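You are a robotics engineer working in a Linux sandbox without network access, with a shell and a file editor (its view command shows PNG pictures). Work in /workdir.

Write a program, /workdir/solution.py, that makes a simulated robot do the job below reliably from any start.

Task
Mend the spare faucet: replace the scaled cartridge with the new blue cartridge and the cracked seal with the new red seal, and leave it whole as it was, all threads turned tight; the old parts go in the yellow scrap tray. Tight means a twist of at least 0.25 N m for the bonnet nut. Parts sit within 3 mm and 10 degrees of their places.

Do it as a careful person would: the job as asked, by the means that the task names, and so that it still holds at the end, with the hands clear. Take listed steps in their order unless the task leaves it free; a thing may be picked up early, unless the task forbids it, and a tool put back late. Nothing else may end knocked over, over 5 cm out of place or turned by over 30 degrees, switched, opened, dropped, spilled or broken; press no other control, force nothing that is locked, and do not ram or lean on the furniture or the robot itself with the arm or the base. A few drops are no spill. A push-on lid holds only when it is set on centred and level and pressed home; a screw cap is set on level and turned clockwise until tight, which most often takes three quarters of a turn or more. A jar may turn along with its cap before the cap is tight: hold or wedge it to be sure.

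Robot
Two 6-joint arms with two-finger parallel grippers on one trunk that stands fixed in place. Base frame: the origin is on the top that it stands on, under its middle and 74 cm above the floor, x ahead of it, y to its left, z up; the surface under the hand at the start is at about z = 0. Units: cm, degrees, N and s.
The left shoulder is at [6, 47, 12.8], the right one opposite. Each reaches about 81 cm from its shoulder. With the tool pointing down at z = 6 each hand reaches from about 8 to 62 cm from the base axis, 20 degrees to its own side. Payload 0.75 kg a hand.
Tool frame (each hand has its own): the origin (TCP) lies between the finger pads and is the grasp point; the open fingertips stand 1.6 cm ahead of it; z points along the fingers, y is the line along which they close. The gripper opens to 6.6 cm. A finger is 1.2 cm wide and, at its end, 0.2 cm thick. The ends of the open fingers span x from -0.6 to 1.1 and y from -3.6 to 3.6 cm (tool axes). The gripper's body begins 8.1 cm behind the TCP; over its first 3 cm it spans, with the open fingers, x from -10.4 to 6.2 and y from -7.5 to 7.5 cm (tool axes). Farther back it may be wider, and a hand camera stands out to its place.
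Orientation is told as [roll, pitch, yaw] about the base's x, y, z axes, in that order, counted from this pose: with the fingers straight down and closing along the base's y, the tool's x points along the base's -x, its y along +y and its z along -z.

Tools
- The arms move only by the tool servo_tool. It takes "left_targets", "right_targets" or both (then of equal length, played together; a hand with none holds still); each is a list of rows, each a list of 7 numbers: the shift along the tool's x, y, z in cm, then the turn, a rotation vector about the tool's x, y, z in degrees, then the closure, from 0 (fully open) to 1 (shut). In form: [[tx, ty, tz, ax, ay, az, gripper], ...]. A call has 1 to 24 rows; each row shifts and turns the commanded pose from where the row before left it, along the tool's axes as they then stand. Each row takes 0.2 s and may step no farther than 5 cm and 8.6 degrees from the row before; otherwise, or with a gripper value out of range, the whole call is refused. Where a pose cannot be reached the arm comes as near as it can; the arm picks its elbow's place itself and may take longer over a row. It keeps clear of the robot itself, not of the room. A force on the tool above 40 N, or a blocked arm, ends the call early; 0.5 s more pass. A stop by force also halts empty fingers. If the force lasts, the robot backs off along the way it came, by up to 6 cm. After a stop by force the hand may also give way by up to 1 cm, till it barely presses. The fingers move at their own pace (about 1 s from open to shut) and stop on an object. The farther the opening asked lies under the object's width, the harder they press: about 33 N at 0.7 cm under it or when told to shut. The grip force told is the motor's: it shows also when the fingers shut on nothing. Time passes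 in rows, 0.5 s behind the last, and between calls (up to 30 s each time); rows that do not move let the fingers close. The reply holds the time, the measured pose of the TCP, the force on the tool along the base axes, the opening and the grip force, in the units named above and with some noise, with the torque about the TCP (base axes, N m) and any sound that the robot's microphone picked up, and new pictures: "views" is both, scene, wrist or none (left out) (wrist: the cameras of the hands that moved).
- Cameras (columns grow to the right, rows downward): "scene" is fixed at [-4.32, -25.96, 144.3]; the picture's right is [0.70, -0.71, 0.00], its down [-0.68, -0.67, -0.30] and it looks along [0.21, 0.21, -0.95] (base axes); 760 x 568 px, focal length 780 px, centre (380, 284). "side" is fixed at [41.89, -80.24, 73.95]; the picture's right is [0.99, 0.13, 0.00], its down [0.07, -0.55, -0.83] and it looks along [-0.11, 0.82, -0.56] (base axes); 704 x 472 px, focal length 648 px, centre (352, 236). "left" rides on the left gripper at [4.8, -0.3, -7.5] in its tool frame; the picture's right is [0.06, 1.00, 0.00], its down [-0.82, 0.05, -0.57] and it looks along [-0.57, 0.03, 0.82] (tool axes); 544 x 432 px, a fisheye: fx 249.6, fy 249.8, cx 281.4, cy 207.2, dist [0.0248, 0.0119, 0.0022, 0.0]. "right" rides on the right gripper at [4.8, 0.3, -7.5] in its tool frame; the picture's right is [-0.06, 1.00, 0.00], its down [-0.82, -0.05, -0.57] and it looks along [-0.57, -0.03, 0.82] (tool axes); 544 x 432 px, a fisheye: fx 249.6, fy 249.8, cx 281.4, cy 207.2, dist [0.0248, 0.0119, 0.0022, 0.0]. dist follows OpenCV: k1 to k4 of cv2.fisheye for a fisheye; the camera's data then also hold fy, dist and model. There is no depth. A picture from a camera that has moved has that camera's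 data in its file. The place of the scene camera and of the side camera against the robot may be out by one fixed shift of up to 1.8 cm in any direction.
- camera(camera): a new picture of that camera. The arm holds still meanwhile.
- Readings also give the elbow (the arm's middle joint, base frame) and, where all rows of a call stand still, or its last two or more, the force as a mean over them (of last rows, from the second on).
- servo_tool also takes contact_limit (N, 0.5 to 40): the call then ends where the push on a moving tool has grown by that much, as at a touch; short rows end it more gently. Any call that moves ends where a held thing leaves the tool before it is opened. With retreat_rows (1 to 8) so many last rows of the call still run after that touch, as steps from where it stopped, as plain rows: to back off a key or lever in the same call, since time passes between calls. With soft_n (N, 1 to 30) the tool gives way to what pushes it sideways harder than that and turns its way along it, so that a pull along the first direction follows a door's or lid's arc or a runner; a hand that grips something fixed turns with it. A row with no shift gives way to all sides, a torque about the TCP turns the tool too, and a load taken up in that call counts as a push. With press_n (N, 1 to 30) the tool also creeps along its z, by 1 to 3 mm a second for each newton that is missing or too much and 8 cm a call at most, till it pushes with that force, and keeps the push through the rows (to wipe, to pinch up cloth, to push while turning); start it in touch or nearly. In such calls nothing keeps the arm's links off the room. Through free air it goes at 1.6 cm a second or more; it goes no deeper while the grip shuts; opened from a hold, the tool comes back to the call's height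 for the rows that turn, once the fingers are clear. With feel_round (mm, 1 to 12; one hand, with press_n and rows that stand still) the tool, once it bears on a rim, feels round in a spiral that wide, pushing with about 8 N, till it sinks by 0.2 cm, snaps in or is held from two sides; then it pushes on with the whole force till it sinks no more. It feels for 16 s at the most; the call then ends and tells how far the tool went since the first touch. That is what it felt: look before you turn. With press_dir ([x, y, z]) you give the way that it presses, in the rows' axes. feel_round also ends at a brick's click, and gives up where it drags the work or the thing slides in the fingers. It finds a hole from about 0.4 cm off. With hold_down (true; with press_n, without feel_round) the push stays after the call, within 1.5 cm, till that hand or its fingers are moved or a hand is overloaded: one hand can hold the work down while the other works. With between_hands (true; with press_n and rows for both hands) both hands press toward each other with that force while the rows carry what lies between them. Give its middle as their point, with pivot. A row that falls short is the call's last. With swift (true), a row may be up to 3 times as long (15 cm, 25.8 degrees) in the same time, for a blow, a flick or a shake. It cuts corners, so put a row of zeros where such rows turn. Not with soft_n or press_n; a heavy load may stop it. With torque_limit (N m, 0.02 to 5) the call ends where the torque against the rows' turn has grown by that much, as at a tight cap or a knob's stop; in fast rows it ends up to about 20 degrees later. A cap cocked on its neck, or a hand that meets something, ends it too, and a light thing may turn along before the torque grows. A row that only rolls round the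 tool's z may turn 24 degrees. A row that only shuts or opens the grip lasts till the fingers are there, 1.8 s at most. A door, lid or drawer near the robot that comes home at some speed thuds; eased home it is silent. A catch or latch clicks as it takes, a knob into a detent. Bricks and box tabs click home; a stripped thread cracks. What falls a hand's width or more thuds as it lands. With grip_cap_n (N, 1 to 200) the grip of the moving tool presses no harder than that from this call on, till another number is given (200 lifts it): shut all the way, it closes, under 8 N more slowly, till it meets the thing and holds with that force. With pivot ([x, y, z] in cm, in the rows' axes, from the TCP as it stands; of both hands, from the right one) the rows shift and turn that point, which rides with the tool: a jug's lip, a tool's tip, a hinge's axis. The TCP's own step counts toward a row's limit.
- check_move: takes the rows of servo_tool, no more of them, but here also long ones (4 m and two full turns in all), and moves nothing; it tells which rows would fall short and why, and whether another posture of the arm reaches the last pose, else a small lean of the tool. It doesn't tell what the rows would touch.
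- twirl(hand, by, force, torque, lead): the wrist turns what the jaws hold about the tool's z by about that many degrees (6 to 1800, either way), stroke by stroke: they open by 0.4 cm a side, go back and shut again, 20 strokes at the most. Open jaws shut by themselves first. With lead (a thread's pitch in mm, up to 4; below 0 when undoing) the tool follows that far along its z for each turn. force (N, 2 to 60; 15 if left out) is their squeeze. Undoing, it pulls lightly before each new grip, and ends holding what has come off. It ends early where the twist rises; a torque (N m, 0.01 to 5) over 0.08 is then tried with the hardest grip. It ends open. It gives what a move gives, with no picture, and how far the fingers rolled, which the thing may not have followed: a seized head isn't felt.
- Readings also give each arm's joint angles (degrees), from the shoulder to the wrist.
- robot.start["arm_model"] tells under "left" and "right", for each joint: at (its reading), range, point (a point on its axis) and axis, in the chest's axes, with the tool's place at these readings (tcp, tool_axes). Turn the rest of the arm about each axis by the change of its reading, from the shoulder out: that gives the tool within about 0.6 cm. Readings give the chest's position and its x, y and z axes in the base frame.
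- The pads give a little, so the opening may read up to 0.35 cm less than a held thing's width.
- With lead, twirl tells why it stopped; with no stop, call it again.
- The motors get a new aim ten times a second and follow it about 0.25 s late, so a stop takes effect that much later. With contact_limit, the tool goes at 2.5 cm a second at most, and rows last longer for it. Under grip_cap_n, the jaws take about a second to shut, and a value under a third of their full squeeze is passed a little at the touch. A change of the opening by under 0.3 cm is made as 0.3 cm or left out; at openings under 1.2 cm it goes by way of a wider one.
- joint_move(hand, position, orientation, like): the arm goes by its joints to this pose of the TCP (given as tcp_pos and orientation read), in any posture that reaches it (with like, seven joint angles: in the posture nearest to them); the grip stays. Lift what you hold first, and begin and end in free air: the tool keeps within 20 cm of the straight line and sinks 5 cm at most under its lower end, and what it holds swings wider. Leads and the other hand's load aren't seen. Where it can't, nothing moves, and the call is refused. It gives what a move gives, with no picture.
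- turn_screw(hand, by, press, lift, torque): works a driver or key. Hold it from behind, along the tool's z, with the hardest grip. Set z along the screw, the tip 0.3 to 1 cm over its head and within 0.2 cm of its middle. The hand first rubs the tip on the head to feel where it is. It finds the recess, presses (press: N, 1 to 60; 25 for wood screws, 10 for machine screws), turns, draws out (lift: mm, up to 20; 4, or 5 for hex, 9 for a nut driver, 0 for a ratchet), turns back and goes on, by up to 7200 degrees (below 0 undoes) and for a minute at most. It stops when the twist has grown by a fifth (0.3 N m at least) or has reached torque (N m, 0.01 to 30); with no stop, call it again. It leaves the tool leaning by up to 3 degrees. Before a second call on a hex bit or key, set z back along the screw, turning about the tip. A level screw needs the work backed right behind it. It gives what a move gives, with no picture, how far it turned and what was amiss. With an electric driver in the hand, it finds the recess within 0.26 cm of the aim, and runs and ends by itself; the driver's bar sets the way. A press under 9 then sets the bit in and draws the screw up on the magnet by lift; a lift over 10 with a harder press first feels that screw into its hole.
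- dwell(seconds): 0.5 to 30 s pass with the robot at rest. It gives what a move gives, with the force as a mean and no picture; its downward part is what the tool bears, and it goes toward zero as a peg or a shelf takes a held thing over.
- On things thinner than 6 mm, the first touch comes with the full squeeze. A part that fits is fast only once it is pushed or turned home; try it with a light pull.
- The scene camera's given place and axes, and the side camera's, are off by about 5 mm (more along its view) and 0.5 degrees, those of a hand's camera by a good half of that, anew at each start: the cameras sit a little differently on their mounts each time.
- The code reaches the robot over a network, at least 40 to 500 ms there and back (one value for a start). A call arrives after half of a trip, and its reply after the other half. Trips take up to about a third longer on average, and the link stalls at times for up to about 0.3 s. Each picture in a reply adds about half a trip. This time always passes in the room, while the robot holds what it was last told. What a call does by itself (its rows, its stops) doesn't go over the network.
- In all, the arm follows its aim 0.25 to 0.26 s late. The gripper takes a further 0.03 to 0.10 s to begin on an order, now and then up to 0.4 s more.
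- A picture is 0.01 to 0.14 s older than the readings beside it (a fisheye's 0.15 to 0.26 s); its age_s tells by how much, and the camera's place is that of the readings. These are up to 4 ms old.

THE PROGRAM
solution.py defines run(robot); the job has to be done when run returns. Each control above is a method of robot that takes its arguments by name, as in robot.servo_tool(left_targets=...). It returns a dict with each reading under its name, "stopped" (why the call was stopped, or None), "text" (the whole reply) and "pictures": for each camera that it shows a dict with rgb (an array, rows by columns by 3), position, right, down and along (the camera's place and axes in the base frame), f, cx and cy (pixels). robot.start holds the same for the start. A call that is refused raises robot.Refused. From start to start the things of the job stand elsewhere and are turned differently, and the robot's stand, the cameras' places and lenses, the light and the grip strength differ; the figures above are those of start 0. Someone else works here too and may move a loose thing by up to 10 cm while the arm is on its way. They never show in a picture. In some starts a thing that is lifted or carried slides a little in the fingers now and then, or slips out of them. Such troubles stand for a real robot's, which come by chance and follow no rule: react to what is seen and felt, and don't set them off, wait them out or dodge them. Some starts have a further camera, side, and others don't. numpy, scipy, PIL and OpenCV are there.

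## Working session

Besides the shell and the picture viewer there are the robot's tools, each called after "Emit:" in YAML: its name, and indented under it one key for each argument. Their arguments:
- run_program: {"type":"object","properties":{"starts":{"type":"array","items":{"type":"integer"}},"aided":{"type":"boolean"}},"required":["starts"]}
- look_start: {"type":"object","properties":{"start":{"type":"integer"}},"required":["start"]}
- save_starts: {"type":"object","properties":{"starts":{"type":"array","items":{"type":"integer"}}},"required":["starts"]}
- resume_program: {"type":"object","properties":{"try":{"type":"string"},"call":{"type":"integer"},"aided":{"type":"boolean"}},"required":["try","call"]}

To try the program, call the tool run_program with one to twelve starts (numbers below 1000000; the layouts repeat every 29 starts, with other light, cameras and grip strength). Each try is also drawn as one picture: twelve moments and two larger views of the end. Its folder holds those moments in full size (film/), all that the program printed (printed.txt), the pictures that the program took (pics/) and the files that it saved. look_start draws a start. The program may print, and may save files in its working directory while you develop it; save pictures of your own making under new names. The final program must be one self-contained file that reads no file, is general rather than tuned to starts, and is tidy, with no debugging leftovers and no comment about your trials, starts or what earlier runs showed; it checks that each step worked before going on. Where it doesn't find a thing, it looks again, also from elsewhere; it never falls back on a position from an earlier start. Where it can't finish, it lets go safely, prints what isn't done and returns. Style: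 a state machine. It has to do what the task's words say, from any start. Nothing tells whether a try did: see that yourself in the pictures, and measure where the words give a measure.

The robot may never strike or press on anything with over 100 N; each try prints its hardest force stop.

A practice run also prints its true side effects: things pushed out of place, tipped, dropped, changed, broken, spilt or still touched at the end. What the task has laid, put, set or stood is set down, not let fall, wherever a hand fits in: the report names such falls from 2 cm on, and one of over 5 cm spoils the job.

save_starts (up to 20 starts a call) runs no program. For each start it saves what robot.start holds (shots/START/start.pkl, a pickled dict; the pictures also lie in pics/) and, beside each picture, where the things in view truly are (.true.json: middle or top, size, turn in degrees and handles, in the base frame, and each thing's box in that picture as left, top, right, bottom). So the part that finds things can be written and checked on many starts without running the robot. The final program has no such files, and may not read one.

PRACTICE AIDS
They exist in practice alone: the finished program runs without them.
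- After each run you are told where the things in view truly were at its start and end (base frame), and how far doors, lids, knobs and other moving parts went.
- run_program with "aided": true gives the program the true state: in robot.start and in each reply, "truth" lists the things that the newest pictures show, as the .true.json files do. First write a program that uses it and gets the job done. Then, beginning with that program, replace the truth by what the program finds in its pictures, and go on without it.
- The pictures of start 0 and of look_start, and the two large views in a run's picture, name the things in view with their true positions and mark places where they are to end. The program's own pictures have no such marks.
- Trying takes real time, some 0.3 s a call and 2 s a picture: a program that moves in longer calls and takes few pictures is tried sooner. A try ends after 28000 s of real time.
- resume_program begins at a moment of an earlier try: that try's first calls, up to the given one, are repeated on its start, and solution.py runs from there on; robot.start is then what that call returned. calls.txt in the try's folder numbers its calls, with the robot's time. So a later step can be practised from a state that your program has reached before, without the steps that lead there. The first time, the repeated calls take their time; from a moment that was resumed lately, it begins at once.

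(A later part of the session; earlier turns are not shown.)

```bash
cd /workdir; python3 -c "
import json,glob,pickle
for i in range(29):
    th={}
    for f in glob.glob(f'shots/{i}/pics/*.true.json'):
        for t in json.load(open(f))['things']: th[t['name']]=t
    s=pickle.load(open(f'shots/{i}/start.pkl','rb'))
    print(i,list(s['pictures']), s['left_tcp_pos'],s['right_tcp_pos'],s['chest position'], s['pictures']['scene']['position'])
    for n in sorted(th):
        t=th[n]
        if 'centre' in t and ('faucet' in n or 'new' in n or 'scrap' in n): print('    ',n,t['centre'],t.get('size'),t.get('yaw'),t.get('tilt'))
    print('     others',[(n,t.get('centre')) for n,t in th.items() if not ('faucet' in n or 'new' in n or 'scrap' in n)])
"
```

```text
0 ['scene', 'right', 'left', 'side'] [28.1, 21.54, 31.11] [30.1, -46.97, 32.52] [-0.01, 0.01, 12.81] [ -4.32 -25.96 144.3 ]
     faucet dome [34.5, 10.0, 12.0] [5.2, 5.2, 4.2] -90.0 0
     faucet leaflet [62.7, 10.2, 13.3] [42.0, 19.3, 26.5] -86.0 0
     faucet parts board [36.5, 10.0, 1.2] [58.0, 27.0, 2.3] -90.0 0
     new blue cartridge [25.0, -24.6, 3.8] [3.0, 3.3, 7.5] 138.0 0
     new red seal [30.5, -14.0, 1.9] [2.9, 2.9, 0.4] 90.0 0
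     spare faucet body [33.0, 10.0, 6.1] [15.0, 17.0, 10.4] -90.0 0
     spare faucet lever [31.3, 10.0, 15.8] [3.0, 9.3, 2.4] -90.0 0
     yellow scrap tray [42.5, 30.5, 2.2] [13.0, 10.0, 2.5] -90.0 0
     others [('blue t-shirt', [33.3, -50.6, 3.2]), ('dental floss pack', [40.5, 52.0, 1.2])]
1 ['scene', 'right', 'left', 'side'] [27.14, 9.85, 31.05] [27.26, -9.5, 31.01] [0.0, 0.01, 12.8] [ 49.36  -0.9  133.7 ]
     faucet dome [29.5, 0.0, 12.0] [5.2, 5.2, 4.2] -90.0 0
     faucet leaflet [58.5, 0.1, 13.3] [42.0, 19.3, 26.5] -90.0 0
     faucet parts board [31.5, 0.0, 1.2] [58.0, 27.0, 2.3] -90.0 0
     new blue cartridge [37.5, -10.9, 4.7] [3.0, 3.3, 7.5] 28.0 0
     new red seal [25.5, -24.0, 1.9] [2.9, 2.9, 0.4] 90.0 0
     spare faucet body [28.0, 0.0, 6.1] [15.0, 17.0, 10.4] -90.0 0
     spare faucet lever [26.3, 0.0, 15.8] [3.0, 9.3, 2.4] -90.0 0
     yellow scrap tray [37.5, 20.5, 2.2] [13.0, 10.0, 2.5] -90.0 0
     others [('dental floss pack', [35.5, 42.0, 1.2])]
2 ['scene', 'right', 'left', 'side'] [27.97, 7.17, 31.0] [25.85, -12.9, 31.05] [0.01, -0.01, 12.8] [52.17  9.55 96.8 ]
     faucet dome [34.5, -5.0, 12.0] [5.2, 5.2, 4.2] -90.0 0
     faucet leaflet [61.8, -5.2, 13.3] [42.0, 19.3, 26.5] -91.0 0
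     faucet parts board [36.5, -5.0, 1.2] [58.0, 27.0, 2.3] -90.0 0
     new blue cartridge [36.7, -20.5, 4.7] [3.0, 3.3, 7.5] -109.0 0
     new red seal [30.5, -29.0, 1.9] [2.9, 2.9, 0.4] 90.0 0
     spare faucet body [33.0, -5.0, 6.1] [15.0, 17.0, 10.4] -90.0 0
     spare faucet lever [31.4, -5.0, 15.8] [3.0, 9.3, 2.4] -90.0 0
     yellow scrap tray [42.5, 15.5, 2.2] [13.0, 10.0, 2.5] -90.0 0
     others [('dental floss pack', [40.5, 37.0, 1.2])]
3 ['scene', 'right', 'left', 'side'] [29.9, 18.93, 31.09] [27.66, -8.41, 31.03] [-0.01, -0.0, 12.8] [ 39.02  16.55 100.1 ]
     faucet dome [34.5, 5.0, 12.0] [5.2, 5.2, 4.2] -90.0 0
     faucet leaflet [63.5, 3.2, 13.3] [42.0, 19.3, 26.5] -88.0 0
     faucet parts board [36.5, 5.0, 1.2] [58.0, 27.0, 2.3] -90.0 0
     new blue cartridge [39.5, -7.1, 4.7] [3.0, 3.3, 7.5] -151.0 0
     new red seal [30.5, -19.0, 1.9] [2.9, 2.9, 0.4] 90.0 0
     spare faucet body [33.0, 5.0, 6.1] [15.0, 17.0, 10.4] -90.0 0
     spare faucet lever [31.3, 5.0, 15.8] [3.0, 9.3, 2.4] -90.0 0
     yellow scrap tray [42.5, 25.5, 2.2] [13.0, 10.0, 2.5] -90.0 0
     others [('dental floss pack', [40.5, 47.0, 1.2])]
4 ['scene', 'right', 'left', 'side'] [25.78, 13.12, 31.09] [28.07, -6.92, 30.98] [0.01, 0.01, 12.81] [ 0.13 -9.92 98.09]
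     faucet dome [34.5, 5.0, 12.0] [5.2, 5.2, 4.2] -90.0 0
     faucet leaflet [61.3, 5.6, 13.3] [42.0, 19.3, 26.5] -90.0 0
     faucet parts board [36.5, 5.0, 1.2] [58.0, 27.0, 2.3] -90.0 0
     new blue cartridge [17.6, -18.0, 1.4] [3.0, 3.3, 7.5] 84.0 90
     new red seal [30.5, -19.0, 1.9] [2.9, 2.9, 0.4] 90.0 0
     spare faucet body [33.0, 5.0, 6.1] [15.0, 17.0, 10.4] -90.0 0
     spare faucet lever [31.3, 5.0, 15.8] [3.0, 9.3, 2.4] -90.0 0
     yellow scrap tray [42.5, 25.5, 2.2] [13.0, 10.0, 2.5] -90.0 0
     others []
5 ['scene', 'right', 'left', 'side'] [25.79, 12.99, 31.08] [27.35, -9.2, 30.97] [-0.01, -0.01, 12.79] [ 37.74  -4.03 100.81]
     faucet dome [34.5, 0.0, 12.0] [5.2, 5.2, 4.2] -90.0 0
     faucet leaflet [63.0, 2.4, 13.3] [42.0, 19.3, 26.5] -89.0 0
     faucet parts board [36.5, 0.0, 1.2] [58.0, 27.0, 2.3] -90.0 0
     new blue cartridge [41.7, -16.8, 4.7] [3.0, 3.3, 7.5] -55.0 0
     new red seal [30.5, -24.0, 1.9] [2.9, 2.9, 0.4] 90.0 0
     spare faucet body [33.0, 0.0, 6.1] [15.0, 17.0, 10.4] -90.0 0
     spare faucet lever [31.3, 0.0, 15.8] [3.0, 9.3, 2.4] -90.0 0
     yellow scrap tray [42.5, 20.5, 2.2] [13.0, 10.0, 2.5] -90.0 0
     others [('dental floss pack', [40.5, 42.0, 1.2])]
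6 ['scene', 'right', 'left', 'side'] [36.41, 40.29, 31.18] [30.08, -46.94, 32.5] [0.02, 0.01, 12.79] [ 13.07   2.03 112.5 ]
     faucet dome [29.5, 10.0, 12.0] [5.2, 5.2, 4.2] -90.0 0
     faucet leaflet [58.5, 9.7, 13.3] [42.0, 19.3, 26.5] -92.0 0
     faucet parts board [31.5, 10.0, 1.2] [58.0, 27.0, 2.3] -90.0 0
     new blue cartridge [21.8, -4.6, 4.7] [3.0, 3.3, 7.5] -80.0 0
     new red seal [25.5, -14.0, 1.9] [2.9, 2.9, 0.4] 90.0 0
     spare faucet body [28.0, 10.0, 6.1] [15.0, 17.0, 10.4] -90.0 0
     spare faucet lever [26.3, 10.0, 15.8] [3.0, 9.3, 2.4] -90.0 0
     yellow scrap tray [37.5, 30.5, 2.2] [13.0, 10.0, 2.5] -90.0 0
     others [('scaled cartridge', [29.7, 10.0, 12.2]), ('blue t-shirt', [28.3, -50.6, 3.2]), ('dental floss pack', [35.5, 52.0, 1.2])]
7 ['scene', 'right', 'left', 'side'] [29.72, 19.15, 31.1] [27.23, -9.62, 31.05] [-0.01, -0.0, 12.8] [  0.32  36.14 128.76]
     faucet dome [34.5, 5.0, 12.0] [5.2, 5.2, 4.2] -90.0 0
     faucet leaflet [62.4, 6.3, 13.3] [42.0, 19.3, 26.5] -92.0 0
     faucet parts board [36.5, 5.0, 1.2] [58.0, 27.0, 2.3] -90.0 0
     new blue cartridge [29.4, -8.2, 4.7] [3.0, 3.3, 7.5] -144.0 0
     new red seal [30.5, -19.0, 1.9] [2.9, 2.9, 0.4] 90.0 0
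     spare faucet body [33.0, 5.0, 6.1] [15.0, 17.0, 10.4] -90.0 0
     spare faucet lever [31.3, 5.0, 15.8] [3.0, 9.3, 2.4] -90.0 0
     yellow scrap tray [42.5, 25.5, 2.2] [13.0, 10.0, 2.5] -90.0 0
     others [('dental floss pack', [40.5, 47.0, 1.2])]
8 ['scene', 'right', 'left', 'side'] [25.68, 13.19, 31.05] [27.02, -10.11, 31.02] [0.0, -0.0, 12.8] [  7.16 -11.72 102.16]
     faucet dome [29.5, 0.0, 12.0] [5.2, 5.2, 4.2] -90.0 0
     faucet leaflet [58.0, 0.8, 13.3] [42.0, 19.3, 26.5] -93.0 0
     faucet parts board [31.5, 0.0, 1.2] [58.0, 27.0, 2.3] -90.0 0
     new blue cartridge [11.7, -18.7, 1.6] [3.0, 3.3, 7.5] -90.0 90
     new red seal [25.5, -24.0, 1.9] [2.9, 2.9, 0.4] 90.0 0
     spare faucet body [28.0, 0.0, 6.1] [15.0, 17.0, 10.4] -90.0 0
     spare faucet lever [26.3, 0.0, 15.8] [3.0, 9.3, 2.4] -90.0 0
     yellow scrap tray [37.5, 20.5, 2.2] [13.0, 10.0, 2.5] -90.0 0
     others [('dental floss pack', [35.5, 42.0, 1.2])]
9 ['scene', 'right', 'left', 'side'] [26.79, 10.74, 31.04] [26.44, -11.59, 31.07] [0.01, 0.01, 12.79] [ 1.23  4.64 99.52]
     faucet dome [29.5, 0.0, 12.0] [5.2, 5.2, 4.2] -90.0 0
     faucet leaflet [57.5, 1.3, 13.3] [42.0, 19.3, 26.5] -89.0 0
     faucet parts board [31.5, 0.0, 1.2] [58.0, 27.0, 2.3] -90.0 0
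     new blue cartridge [20.3, -13.7, 4.7] [3.0, 3.3, 7.5] 95.0 0
     new red seal [25.5, -24.0, 1.9] [2.9, 2.9, 0.4] 90.0 0
     spare faucet body [28.0, 0.0, 6.1] [15.0, 17.0, 10.4] -90.0 0
     spare faucet lever [26.3, 0.0, 15.8] [3.0, 9.3, 2.4] -90.0 0
     yellow scrap tray [37.5, 20.5, 2.2] [13.0, 10.0, 2.5] -90.0 0
     others [('dental floss pack', [35.5, 42.0, 1.2])]
10 ['scene', 'right', 'left', 'side'] [26.43, 11.56, 31.02] [25.42, -13.64, 33.36] [-0.0, 0.01, 12.81] [40.7  16.15 98.17]
     faucet dome [29.5, 0.0, 12.0] [5.2, 5.2, 4.2] -90.0 0
     faucet leaflet [56.7, 3.6, 13.3] [42.0, 19.3, 26.5] -91.0 0
     faucet parts board [31.5, 0.0, 1.2] [58.0, 27.0, 2.3] -90.0 0
     new blue cartridge [29.8, -16.7, 4.7] [3.0, 3.3, 7.5] 99.0 0
     new red seal [25.5, -24.0, 1.9] [2.9, 2.9, 0.4] 90.0 0
     spare faucet body [28.0, 0.0, 6.1] [15.0, 17.0, 10.4] -90.0 0
     spare faucet lever [26.3, 0.0, 15.8] [3.0, 9.3, 2.4] -90.0 0
     yellow scrap tray [37.5, 20.5, 2.2] [13.0, 10.0, 2.5] -90.0 0
     others [('dental floss pack', [35.5, 42.0, 1.2])]
11 ['scene', 'right', 'left', 'side'] [26.65, 11.05, 31.09] [27.23, -9.65, 31.01] [-0.01, 0.0, 12.81] [ 51.48  -9.36 132.97]
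     faucet dome [29.5, 0.0, 12.0] [5.2, 5.2, 4.2] -90.0 0
     faucet leaflet [58.8, 2.4, 13.3] [42.0, 19.3, 26.5] -93.0 0
     faucet parts board [31.5, 0.0, 1.2] [58.0, 27.0, 2.3] -90.0 0
     new blue cartridge [34.1, -15.8, 4.7] [3.0, 3.3, 7.5] 82.0 0
     new red seal [25.5, -24.0, 1.9] [2.9, 2.9, 0.4] 90.0 0
     spare faucet body [28.0, 0.0, 6.1] [15.0, 17.0, 10.4] -90.0 0
     spare faucet lever [26.3, 0.0, 15.8] [3.0, 9.3, 2.4] -90.0 0
     yellow scrap tray [37.5, 20.5, 2.2] [13.0, 10.0, 2.5] -90.0 0
     others [('dental floss pack', [35.5, 42.0, 1.2])]
12 ['scene', 'right', 'left', 'side'] [30.62, 28.44, 31.14] [30.04, -47.03, 32.51] [-0.01, -0.0, 12.81] [  3.15  -0.71 112.64]
     faucet dome [29.5, 10.0, 12.0] [5.2, 5.2, 4.2] -90.0 0
     faucet leaflet [59.2, 11.0, 13.3] [42.0, 19.3, 26.5] -88.0 0
     faucet parts board [31.5, 10.0, 1.2] [58.0, 27.0, 2.3] -90.0 0
     new blue cartridge [19.5, -23.6, 3.8] [3.0, 3.3, 7.5] 25.0 0
     new red seal [25.5, -14.0, 1.9] [2.9, 2.9, 0.4] 90.0 0
     spare faucet body [28.0, 10.0, 6.1] [15.0, 17.0, 10.4] -90.0 0
     spare faucet lever [26.3, 10.0, 15.8] [3.0, 9.3, 2.4] -90.0 0
     yellow scrap tray [37.5, 30.5, 2.2] [13.0, 10.0, 2.5] -90.0 0
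     others [('scaled cartridge', [29.7, 10.0, 12.2]), ('blue t-shirt', [28.3, -50.6, 3.2]), ('dental floss pack', [35.5, 52.0, 1.2])]
13 ['scene', 'right', 'left', 'side'] [27.81, 7.89, 31.01] [29.23, -19.86, 31.13] [0.0, -0.01, 12.79] [ -4.94 -13.3  103.02]
     faucet dome [34.5, -5.0, 12.0] [5.2, 5.2, 4.2] -90.0 0
     faucet leaflet [62.8, -1.5, 13.3] [42.0, 19.3, 26.5] -93.0 0
     faucet parts board [36.5, -5.0, 1.2] [58.0, 27.0, 2.3] -90.0 0
     new blue cartridge [14.7, -23.7, 3.8] [3.0, 3.3, 7.5] 158.0 0
     new red seal [30.5, -29.0, 1.9] [2.9, 2.9, 0.4] 90.0 0
     spare faucet body [33.0, -5.0, 6.1] [15.0, 17.0, 10.4] -90.0 0
     spare faucet lever [31.4, -5.0, 15.8] [3.0, 9.3, 2.4] -90.0 0
     yellow scrap tray [42.5, 15.5, 2.2] [13.0, 10.0, 2.5] -90.0 0
     others [('dental floss pack', [40.5, 37.0, 1.2])]
14 ['scene', 'right', 'left', 'side'] [28.7, 20.7, 31.16] [27.55, -8.68, 30.99] [-0.01, -0.01, 12.78] [ 1.260e+01 -5.000e-02  1.013e+02]
     faucet dome [34.5, 5.0, 12.0] [5.2, 5.2, 4.2] -90.0 0
     faucet leaflet [63.9, 5.4, 13.3] [42.0, 19.3, 26.5] -88.0 0
     faucet parts board [36.5, 5.0, 1.2] [58.0, 27.0, 2.3] -90.0 0
     new blue cartridge [25.4, -9.3, 4.7] [3.0, 3.3, 7.5] -29.0 0
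     new red seal [30.5, -19.0, 1.9] [2.9, 2.9, 0.4] 90.0 0
     spare faucet body [33.0, 5.0, 6.1] [15.0, 17.0, 10.4] -90.0 0
     spare faucet lever [31.3, 5.0, 15.8] [3.0, 9.3, 2.4] -90.0 0
     yellow scrap tray [42.5, 25.5, 2.2] [13.0, 10.0, 2.5] -90.0 0
     others [('dental floss pack', [40.5, 47.0, 1.2])]
15 ['scene', 'right', 'left', 'side'] [27.11, 22.76, 31.14] [30.07, -46.93, 32.51] [0.01, -0.0, 12.81] [  2.64 -12.77 109.67]
     faucet dome [34.5, 10.0, 12.0] [5.2, 5.2, 4.2] -90.0 0
     faucet leaflet [64.6, 9.2, 13.3] [42.0, 19.3, 26.5] -90.0 0
     faucet parts board [36.5, 10.0, 1.2] [58.0, 27.0, 2.3] -90.0 0
     new blue cartridge [30.8, -1.7, 4.7] [3.0, 3.3, 7.5] 66.0 0
     new red seal [30.5, -14.0, 1.9] [2.9, 2.9, 0.4] 90.0 0
     spare faucet body [33.0, 10.0, 6.1] [15.0, 17.0, 10.4] -90.0 0
     spare faucet lever [31.3, 10.0, 15.8] [3.0, 9.3, 2.4] -90.0 0
     yellow scrap tray [42.5, 30.5, 2.2] [13.0, 10.0, 2.5] -90.0 0
     others [('blue t-shirt', [33.3, -50.6, 3.2]), ('dental floss pack', [40.5, 52.0, 1.2])]
16 ['scene', 'right', 'left', 'side'] [26.76, 10.91, 31.07] [26.04, -12.41, 31.07] [0.01, -0.01, 12.79] [ -1.93 -22.56  98.66]
     faucet dome [29.5, 0.0, 12.0] [5.2, 5.2, 4.2] -90.0 0
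     faucet leaflet [58.6, -2.2, 13.3] [42.0, 19.3, 26.5] -91.0 0
     faucet parts board [31.5, 0.0, 1.2] [58.0, 27.0, 2.3] -90.0 0
     new blue cartridge [15.9, -17.3, 3.8] [3.0, 3.3, 7.5] -18.0 0
     new red seal [25.5, -24.0, 1.9] [2.9, 2.9, 0.4] 90.0 0
     spare faucet body [28.0, 0.0, 6.1] [15.0, 17.0, 10.4] -90.0 0
     spare faucet lever [26.3, 0.0, 15.8] [3.0, 9.3, 2.4] -90.0 0
     yellow scrap tray [37.5, 20.5, 2.2] [13.0, 10.0, 2.5] -90.0 0
     others [('dental floss pack', [35.5, 42.0, 1.2])]
17 ['scene', 'right', 'left', 'side'] [27.5, 8.83, 30.98] [26.39, -11.66, 31.06] [-0.01, -0.01, 12.79] [ 3.06 -0.13 98.81]
     faucet dome [29.5, 0.0, 12.0] [5.2, 5.2, 4.2] -90.0 0
     faucet leaflet [57.7, 3.7, 13.3] [42.0, 19.3, 26.5] -94.0 0
     faucet parts board [31.5, 0.0, 1.2] [58.0, 27.0, 2.3] -90.0 0
     new blue cartridge [30.0, -25.1, 4.7] [3.0, 3.3, 7.5] 95.0 0
     new red seal [25.5, -24.0, 1.9] [2.9, 2.9, 0.4] 90.0 0
     spare faucet body [28.0, 0.0, 6.1] [15.0, 17.0, 10.4] -90.0 0
     spare faucet lever [26.3, 0.0, 15.8] [3.0, 9.3, 2.4] -90.0 0
     yellow scrap tray [37.5, 20.5, 2.2] [13.0, 10.0, 2.5] -90.0 0
     others []
18 ['scene', 'right', 'left', 'side'] [25.74, 13.15, 31.04] [27.13, -9.84, 31.03] [0.01, 0.0, 12.82] [ 10.16   7.83 102.53]
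     faucet dome [34.5, 0.0, 12.0] [5.2, 5.2, 4.2] -90.0 0
     faucet leaflet [64.6, -0.8, 13.3] [42.0, 19.3, 26.5] -89.0 0
     faucet parts board [36.5, 0.0, 1.2] [58.0, 27.0, 2.3] -90.0 0
     new blue cartridge [17.5, -23.2, 1.6] [3.0, 3.3, 7.5] -91.0 90
     new red seal [30.5, -24.0, 1.9] [2.9, 2.9, 0.4] 90.0 0
     spare faucet body [33.0, 0.0, 6.1] [15.0, 17.0, 10.4] -90.0 0
     spare faucet lever [31.3, 0.0, 15.8] [3.0, 9.3, 2.4] -90.0 0
     yellow scrap tray [42.5, 20.5, 2.2] [13.0, 10.0, 2.5] -90.0 0
     others [('dental floss pack', [40.5, 42.0, 1.2])]
19 ['scene', 'right', 'left', 'side'] [26.59, 11.24, 31.0] [27.74, -8.13, 31.0] [0.01, 0.01, 12.81] [46.92 22.12 95.07]
     faucet dome [29.5, 0.0, 12.0] [5.2, 5.2, 4.2] -90.0 0
     faucet leaflet [58.0, -1.9, 13.3] [42.0, 19.3, 26.5] -89.0 0
     faucet parts board [31.5, 0.0, 1.2] [58.0, 27.0, 2.3] -90.0 0
     new blue cartridge [35.1, -12.1, 4.7] [3.0, 3.3, 7.5] 123.0 0
     new red seal [25.5, -24.0, 1.9] [2.9, 2.9, 0.4] 90.0 0
     spare faucet body [28.0, 0.0, 6.1] [15.0, 17.0, 10.4] -90.0 0
     spare faucet lever [26.3, 0.0, 15.8] [3.0, 9.3, 2.4] -90.0 0
     yellow scrap tray [37.5, 20.5, 2.2] [13.0, 10.0, 2.5] -90.0 0
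     others [('scaled cartridge', [29.7, 0.0, 12.2]), ('dental floss pack', [35.5, 42.0, 1.2])]
20 ['scene', 'right', 'left', 'side'] [26.13, 12.4, 33.13] [26.18, -12.15, 31.01] [0.0, 0.0, 12.8] [-11.04   4.2  129.98]
     faucet dome [29.5, 0.0, 12.0] [5.2, 5.2, 4.2] -90.0 0
     faucet leaflet [59.2, 3.9, 13.3] [42.0, 19.3, 26.5] -89.0 0
     faucet parts board [31.5, 0.0, 1.2] [58.0, 27.0, 2.3] -90.0 0
     new blue cartridge [27.9, -12.2, 4.7] [3.0, 3.3, 7.5] -26.0 0
     new red seal [25.5, -24.0, 1.9] [2.9, 2.9, 0.4] 90.0 0
     spare faucet body [28.0, 0.0, 6.1] [15.0, 17.0, 10.4] -90.0 0
     spare faucet lever [26.3, 0.0, 15.8] [3.0, 9.3, 2.4] -90.0 0
     yellow scrap tray [37.5, 20.5, 2.2] [13.0, 10.0, 2.5] -90.0 0
     others [('dental floss pack', [35.5, 42.0, 1.2])]
21 ['scene', 'right', 'left', 'side'] [30.07, 47.01, 33.71] [29.33, -19.69, 34.28] [0.01, -0.01, 12.79] [ 41.42 -13.6  112.73]
     faucet dome [34.5, -5.0, 12.0] [5.2, 5.2, 4.2] -90.0 0
     faucet leaflet [62.3, -1.8, 13.3] [42.0, 19.3, 26.5] -87.0 0
     faucet parts board [36.5, -5.0, 1.2] [58.0, 27.0, 2.3] -90.0 0
     new blue cartridge [36.8, -41.1, 3.8] [3.0, 3.3, 7.5] 76.0 0
     new red seal [30.5, -29.0, 1.9] [2.9, 2.9, 0.4] 90.0 0
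     spare faucet body [33.0, -5.0, 6.1] [15.0, 17.0, 10.4] -90.0 0
     spare faucet lever [31.4, -5.0, 15.8] [3.0, 9.3, 2.4] -90.0 0
     others [('scaled cartridge', [34.7, -5.0, 12.2]), ('dental floss pack', [40.5, 37.0, 1.2])]
22 ['scene', 'right', 'left', 'side'] [27.08, 10.09, 31.03] [26.39, -11.72, 31.07] [-0.0, 0.01, 12.8] [  5.22 -13.17  99.17]
     faucet dome [29.5, 0.0, 12.0] [5.2, 5.2, 4.2] -90.0 0
     faucet leaflet [56.9, -1.7, 13.3] [42.0, 19.3, 26.5] -88.0 0
     faucet parts board [31.5, 0.0, 1.2] [58.0, 27.0, 2.3] -90.0 0
     new blue cartridge [22.4, -11.3, 4.7] [3.0, 3.3, 7.5] 150.0 0
     new red seal [25.5, -24.0, 1.9] [2.9, 2.9, 0.4] 90.0 0
     spare faucet body [28.0, 0.0, 6.1] [15.0, 17.0, 10.4] -90.0 0
     spare faucet lever [26.3, 0.0, 15.8] [3.0, 9.3, 2.4] -90.0 0
     yellow scrap tray [37.5, 20.5, 2.2] [13.0, 10.0, 2.5] -90.0 0
     others [('dental floss pack', [35.5, 42.0, 1.2])]
23 ['scene', 'right', 'left', 'side'] [30.06, 47.07, 32.48] [31.33, -27.79, 31.11] [0.01, -0.02, 12.8] [  3.23  18.34 109.03]
     faucet dome [34.5, -10.0, 12.0] [5.2, 5.2, 4.2] -90.0 0
     faucet leaflet [64.3, -7.4, 13.3] [42.0, 19.3, 26.5] -90.0 0
     faucet parts board [36.5, -10.0, 1.2] [58.0, 27.0, 2.3] -90.0 0
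     new blue cartridge [23.3, -27.9, 4.7] [3.0, 3.3, 7.5] -116.0 0
     new red seal [30.5, -34.0, 1.9] [2.9, 2.9, 0.4] 90.0 0
     spare faucet body [33.0, -10.0, 6.1] [15.0, 17.0, 10.4] -90.0 0
     spare faucet lever [31.3, -10.0, 15.8] [3.0, 9.3, 2.4] -90.0 0
     others [('scaled cartridge', [34.7, -10.0, 12.2]), ('dental floss pack', [40.5, 32.0, 1.2])]
24 ['scene', 'right', 'left', 'side'] [27.4, 9.0, 30.98] [26.61, -11.21, 31.07] [-0.0, 0.0, 12.8] [41.45 14.1  98.39]
     faucet dome [29.5, 0.0, 12.0] [5.2, 5.2, 4.2] -90.0 0
     faucet leaflet [58.2, 3.3, 13.3] [42.0, 19.3, 26.5] -89.0 0
     faucet parts board [31.5, 0.0, 1.2] [58.0, 27.0, 2.3] -90.0 0
     new blue cartridge [32.8, -17.9, 4.7] [3.0, 3.3, 7.5] 136.0 0
     new red seal [25.5, -24.0, 1.9] [2.9, 2.9, 0.4] 90.0 0
     spare faucet body [28.0, 0.0, 6.1] [15.0, 17.0, 10.4] -90.0 0
     spare faucet lever [26.3, 0.0, 15.8] [3.0, 9.3, 2.4] -90.0 0
     yellow scrap tray [37.5, 20.5, 2.2] [13.0, 10.0, 2.5] -90.0 0
     others []
25 ['scene', 'right', 'left', 'side'] [29.17, 19.97, 31.09] [28.06, -6.89, 30.98] [-0.01, -0.01, 12.79] [53.74 26.48 94.72]
     faucet dome [34.5, 5.0, 12.0] [5.2, 5.2, 4.2] -90.0 0
     faucet leaflet [63.7, 8.6, 13.3] [42.0, 19.3, 26.5] -88.0 0
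     faucet parts board [36.5, 5.0, 1.2] [58.0, 27.0, 2.3] -90.0 0
     new blue cartridge [39.2, -17.6, 4.7] [3.0, 3.3, 7.5] -70.0 0
     new red seal [30.5, -19.0, 1.9] [2.9, 2.9, 0.4] 90.0 0
     spare faucet body [33.0, 5.0, 6.1] [15.0, 17.0, 10.4] -90.0 0
     spare faucet lever [31.3, 5.0, 15.8] [3.0, 9.3, 2.4] -90.0 0
     yellow scrap tray [42.5, 25.5, 2.2] [13.0, 10.0, 2.5] -90.0 0
     others [('dental floss pack', [40.5, 47.0, 1.2])]
26 ['scene', 'right', 'left', 'side'] [25.92, 12.8, 31.05] [26.34, -11.76, 31.06] [-0.02, -0.02, 12.82] [-21.22 -10.98 136.28]
     faucet dome [29.5, 0.0, 12.0] [5.2, 5.2, 4.2] -90.0 0
     faucet leaflet [58.6, -0.8, 13.3] [42.0, 19.3, 26.5] -88.0 0
     faucet parts board [31.5, 0.0, 1.2] [58.0, 27.0, 2.3] -90.0 0
     new blue cartridge [8.5, -22.9, 3.8] [3.0, 3.3, 7.5] -62.0 0
     new red seal [25.5, -24.0, 1.9] [2.9, 2.9, 0.4] 90.0 0
     spare faucet body [28.0, 0.0, 6.1] [15.0, 17.0, 10.4] -90.0 0
     spare faucet lever [26.3, 0.0, 15.8] [3.0, 9.3, 2.4] -90.0 0
     yellow scrap tray [37.5, 20.5, 2.2] [13.0, 10.0, 2.5] -90.0 0
     others [('dental floss pack', [35.5, 42.0, 1.2])]
27 ['scene', 'right', 'left', 'side'] [27.32, 9.29, 31.03] [26.05, -12.34, 31.05] [0.01, -0.01, 12.81] [ 5.58 19.53 96.74]
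     faucet dome [29.5, 0.0, 12.0] [5.2, 5.2, 4.2] -90.0 0
     faucet leaflet [56.6, 2.2, 13.3] [42.0, 19.3, 26.5] -90.0 0
     faucet parts board [31.5, 0.0, 1.2] [58.0, 27.0, 2.3] -90.0 0
     new blue cartridge [36.1, -13.0, 4.7] [3.0, 3.3, 7.5] 170.0 0
     new red seal [25.5, -24.0, 1.9] [2.9, 2.9, 0.4] 90.0 0
     spare faucet body [28.0, 0.0, 6.1] [15.0, 17.0, 10.4] -90.0 0
     spare faucet lever [26.3, 0.0, 15.8] [3.0, 9.3, 2.4] -90.0 0
     yellow scrap tray [37.5, 20.5, 2.2] [13.0, 10.0, 2.5] -90.0 0
     others [('dental floss pack', [35.5, 42.0, 1.2])]
28 ['scene', 'right', 'left', 'side'] [27.55, 8.7, 31.0] [26.26, -12.0, 31.03] [0.01, 0.02, 12.8] [-13.58   9.16 129.59]
     faucet dome [29.5, 0.0, 12.0] [5.2, 5.2, 4.2] -90.0 0
     faucet leaflet [57.9, 3.4, 13.3] [42.0, 19.3, 26.5] -88.0 0
     faucet parts board [31.5, 0.0, 1.2] [58.0, 27.0, 2.3] -90.0 0
     new blue cartridge [34.8, -25.5, 4.7] [3.0, 3.3, 7.5] 83.0 0
     new red seal [25.5, -24.0, 1.9] [2.9, 2.9, 0.4] 90.0 0
     spare faucet body [28.0, 0.0, 6.1] [15.0, 17.0, 10.4] -90.0 0
     spare faucet lever [26.3, 0.0, 15.8] [3.0, 9.3, 2.4] -90.0 0
     yellow scrap tray [37.5, 20.5, 2.2] [13.0, 10.0, 2.5] -90.0 0
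     others []
```

View /workdir/pics/m0.png

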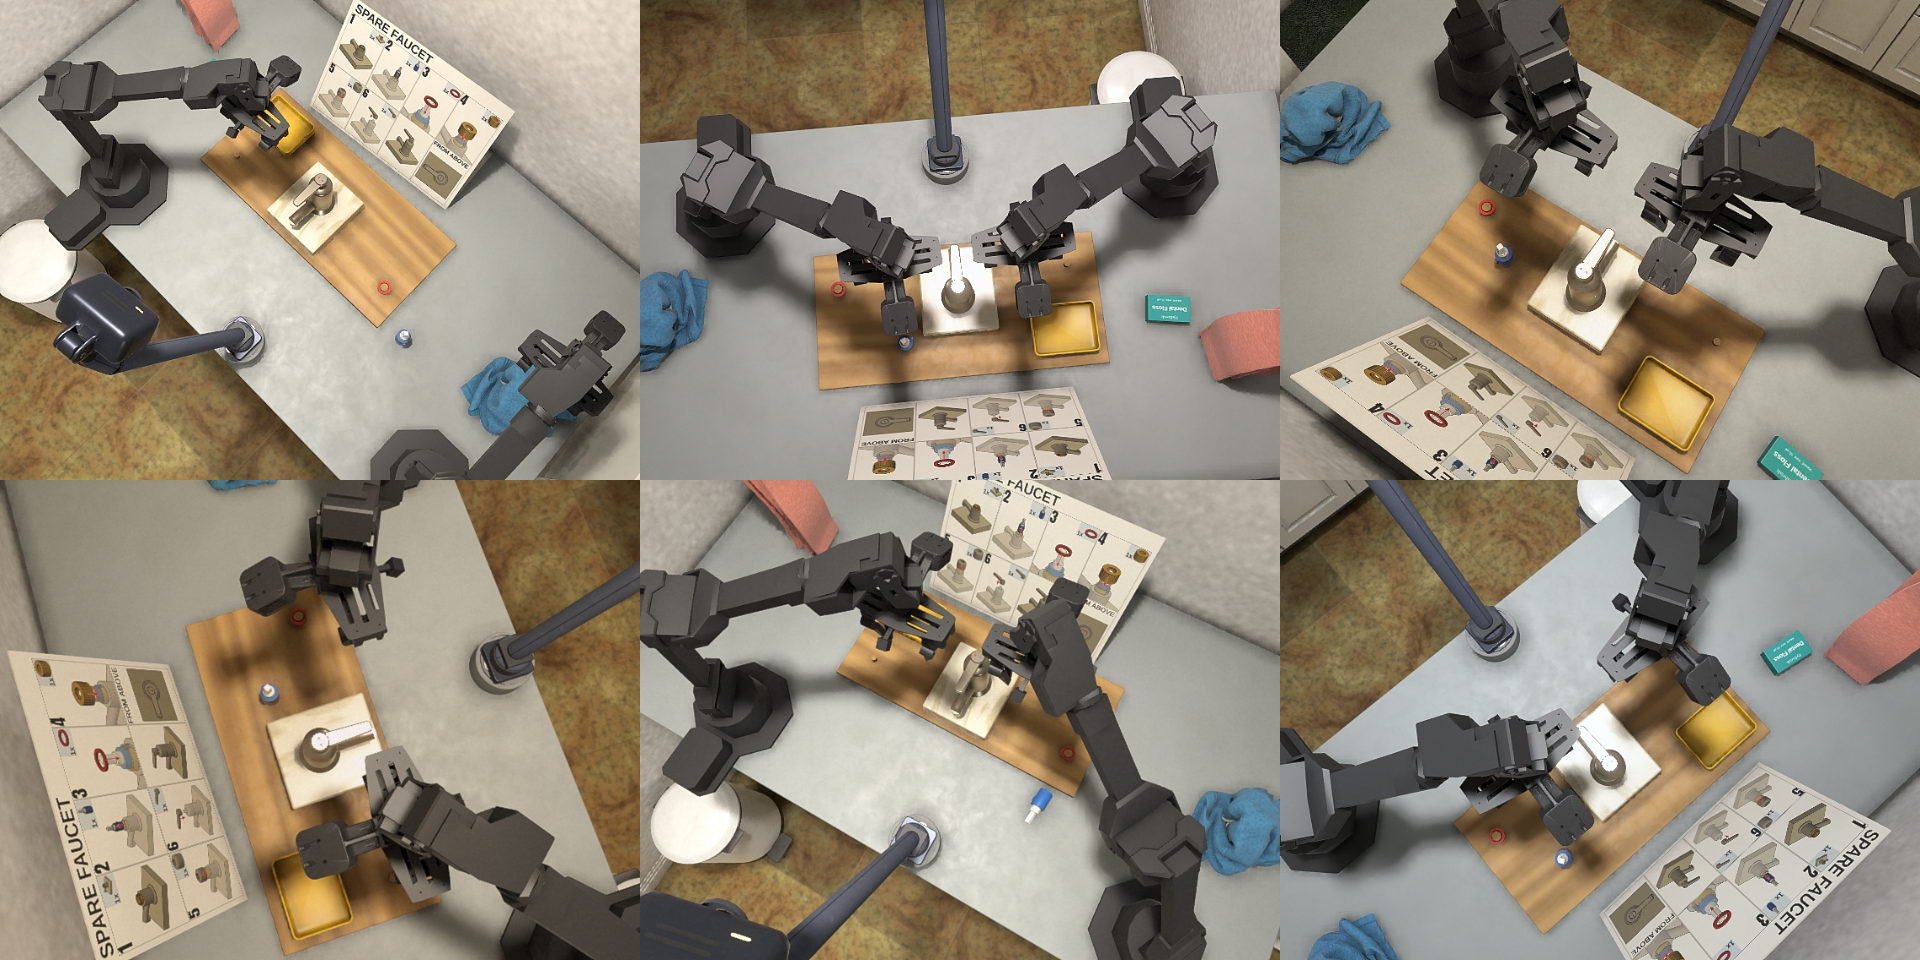

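View /workdir/pics/leaf.png

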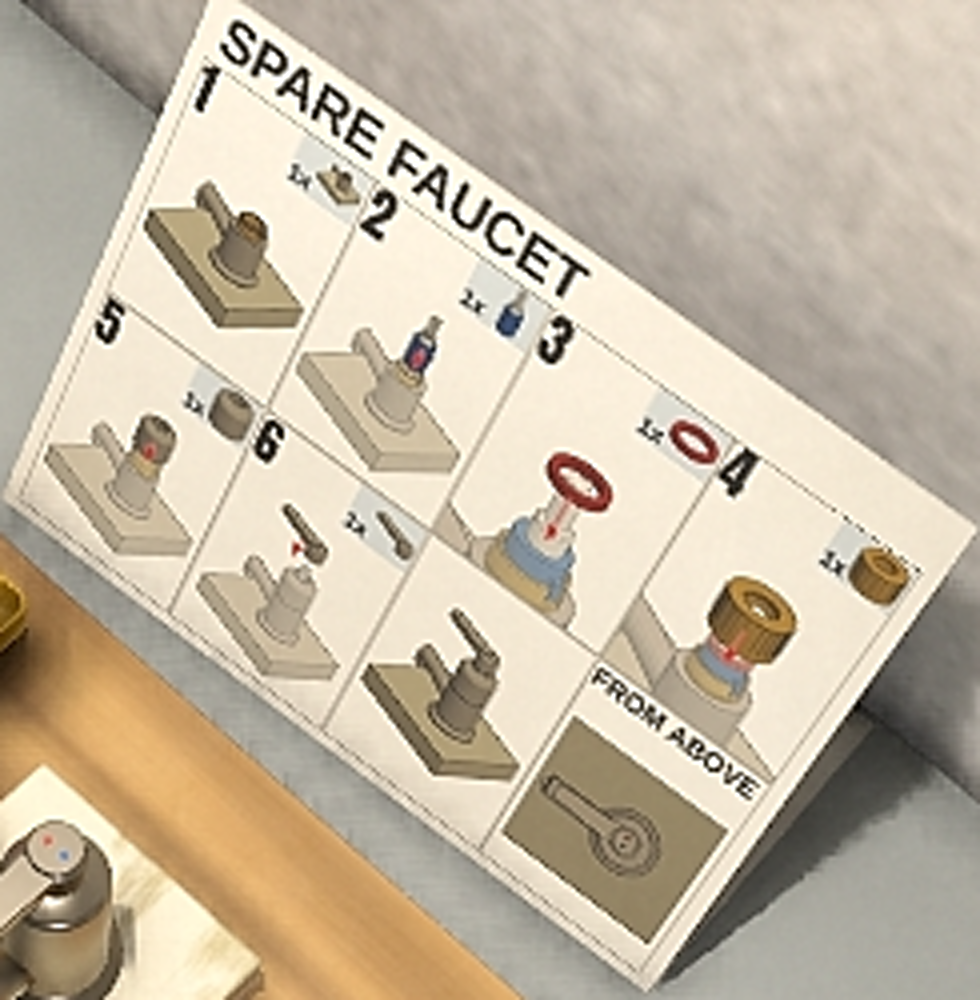

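```bash
cd /workdir; python3 -c "
import cv2, numpy as np
ids=[6,8,12,13,18,21,23,26]
t=[cv2.resize(cv2.imread(f'shots/{i}/pics/000_scene.png'),(480,360),interpolation=cv2.INTER_AREA) for i in ids]
cv2.imwrite('pics/m.png',np.vstack([np.hstack(t[:4]),np.hstack(t[4:])]))
t=[cv2.imread(f'shots/{i}/pics/000_{c}.png') for i,c in [(1,'left'),(1,'right'),(4,'right'),(8,'left'),(8,'right'),(9,'right')]]
cv2.imwrite('pics/w.png',np.vstack([np.hstack(t[:3]),np.hstack(t[3:])]))
"; python3 -c "
import pickle
for i in range(0,29,3):
    s=pickle.load(open(f'/workdir/shots/{i}/start.pkl','rb'))
    print(i,{c:(round(p['f'],1),p['cx'],p['cy'],p.get('dist'),p['position'].round(1)) for c,p in s['pictures'].items()}, s['arm_model']['left']['point'][0], s['arm_model']['right']['point'][0])
"
```

```text
0 {'scene': (780.3, 380.0, 284.0, None, array([ -4.3, -26. , 144.3])), 'right': (249.6, 281.4, 207.2, array([0.0248, 0.0119, 0.0022, 0.    ]), array([ 25.4, -46.7,  40.1])), 'left': (249.6, 281.4, 207.2, array([0.0248, 0.0119, 0.0022, 0.    ]), array([23.4, 21.2, 38.6])), 'side': (648.4, 352.0, 236.0, None, array([ 41.9, -80.2,  74. ]))} [6.0, 47.0, -4.8] [6.0, -47.0, -4.8]
3 {'scene': (698.4, 380.0, 284.0, None, array([ 39. ,  16.6, 100.1])), 'right': (249.6, 281.4, 207.2, array([0.0248, 0.0119, 0.0022, 0.    ]), array([23. , -8. , 38.6])), 'left': (249.6, 281.4, 207.2, array([0.0248, 0.0119, 0.0022, 0.    ]), array([25.2, 18.5, 38.6])), 'side': (567.6, 352.0, 236.0, None, array([-20.8, -50.6,  39.8]))} [6.0, 47.0, -4.8] [6.0, -47.0, -4.8]
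6 {'scene': (525.9, 380.0, 284.0, None, array([ 13.1,   2. , 112.5])), 'right': (249.6, 281.4, 207.2, array([0.0248, 0.0119, 0.0022, 0.    ]), array([ 25.4, -46.7,  40.1])), 'left': (249.6, 281.4, 207.2, array([0.0248, 0.0119, 0.0022, 0.    ]), array([31.7, 40. , 38.7])), 'side': (648.4, 352.0, 236.0, None, array([-28.5, -58.9,  72.1]))} [6.0, 47.0, -4.8] [6.0, -47.0, -4.8]
9 {'scene': (741.3, 380.0, 284.0, None, array([ 1.2,  4.6, 99.5])), 'right': (249.6, 281.4, 207.2, array([0.0248, 0.0119, 0.0022, 0.    ]), array([ 21.7, -11.2,  38.6])), 'left': (249.6, 281.4, 207.2, array([0.0248, 0.0119, 0.0022, 0.    ]), array([22.1, 10.4, 38.6])), 'side': (554.9, 352.0, 236.0, None, array([ 52.6, -54.6,  70.5]))} [6.0, 47.0, -4.8] [6.0, -47.0, -4.8]
12 {'scene': (720.7, 380.0, 284.0, None, array([  3.2,  -0.7, 112.6])), 'right': (249.6, 281.4, 207.2, array([0.0248, 0.0119, 0.0022, 0.    ]), array([ 25.4, -46.7,  40.1])), 'left': (249.6, 281.4, 207.2, array([0.0248, 0.0119, 0.0022, 0.    ]), array([25.9, 28.2, 38.7])), 'side': (648.4, 352.0, 236.0, None, array([-23.3,  44.2,  85.5]))} [6.0, 47.0, -4.8] [6.0, -47.0, -4.8]
15 {'scene': (652.0, 380.0, 284.0, None, array([  2.6, -12.8, 109.7])), 'right': (249.6, 281.4, 207.2, array([0.0248, 0.0119, 0.0022, 0.    ]), array([ 25.4, -46.6,  40.1])), 'left': (249.6, 281.4, 207.2, array([0.0248, 0.0119, 0.0022, 0.    ]), array([22.4, 22.4, 38.7])), 'side': (648.4, 352.0, 236.0, None, array([-32. , -69.1, 112.3]))} [6.0, 47.0, -4.8] [6.0, -47.0, -4.8]
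18 {'scene': (740.9, 380.0, 284.0, None, array([ 10.2,   7.8, 102.5])), 'right': (249.6, 281.4, 207.2, array([0.0248, 0.0119, 0.0022, 0.    ]), array([22.5, -9.5, 38.6])), 'left': (249.6, 281.4, 207.2, array([0.0248, 0.0119, 0.0022, 0.    ]), array([21.1, 12.8, 38.6])), 'side': (570.8, 352.0, 236.0, None, array([ 38.1, -59.6,  76.5]))} [6.0, 47.0, -4.8] [6.0, -47.0, -4.8]
21 {'scene': (780.3, 380.0, 284.0, None, array([ 41.4, -13.6, 112.7])), 'right': (249.6, 281.4, 207.2, array([0.0248, 0.0119, 0.0022, 0.    ]), array([ 24.6, -19.4,  41.8])), 'left': (249.6, 281.4, 207.2, array([0.0248, 0.0119, 0.0022, 0.    ]), array([25.4, 46.7, 41.3])), 'side': (648.4, 352.0, 236.0, None, array([-0.3, 51.4, 93.9]))} [6.0, 47.0, -4.8] [6.0, -47.0, -4.8]
24 {'scene': (674.3, 380.0, 284.0, None, array([41.4, 14.1, 98.4])), 'right': (249.6, 281.4, 207.2, array([0.0248, 0.0119, 0.0022, 0.    ]), array([ 21.9, -10.8,  38.6])), 'left': (249.6, 281.4, 207.2, array([0.0248, 0.0119, 0.0022, 0.    ]), array([22.7,  8.6, 38.5])), 'side': (648.4, 352.0, 236.0, None, array([-13.7,  20.6, 127.4]))} [6.0, 47.0, -4.8] [6.0, -47.0, -4.8]
27 {'scene': (780.3, 380.0, 284.0, None, array([ 5.6, 19.5, 96.7])), 'right': (249.6, 281.4, 207.2, array([0.0248, 0.0119, 0.0022, 0.    ]), array([ 21.4, -12. ,  38.6])), 'left': (249.6, 281.4, 207.2, array([0.0248, 0.0119, 0.0022, 0.    ]), array([22.6,  8.9, 38.5])), 'side': (548.7, 352.0, 236.0, None, array([ 57. , -55.9,  66.6]))} [6.0, 47.0, -4.8] [6.0, -47.0, -4.8]
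```

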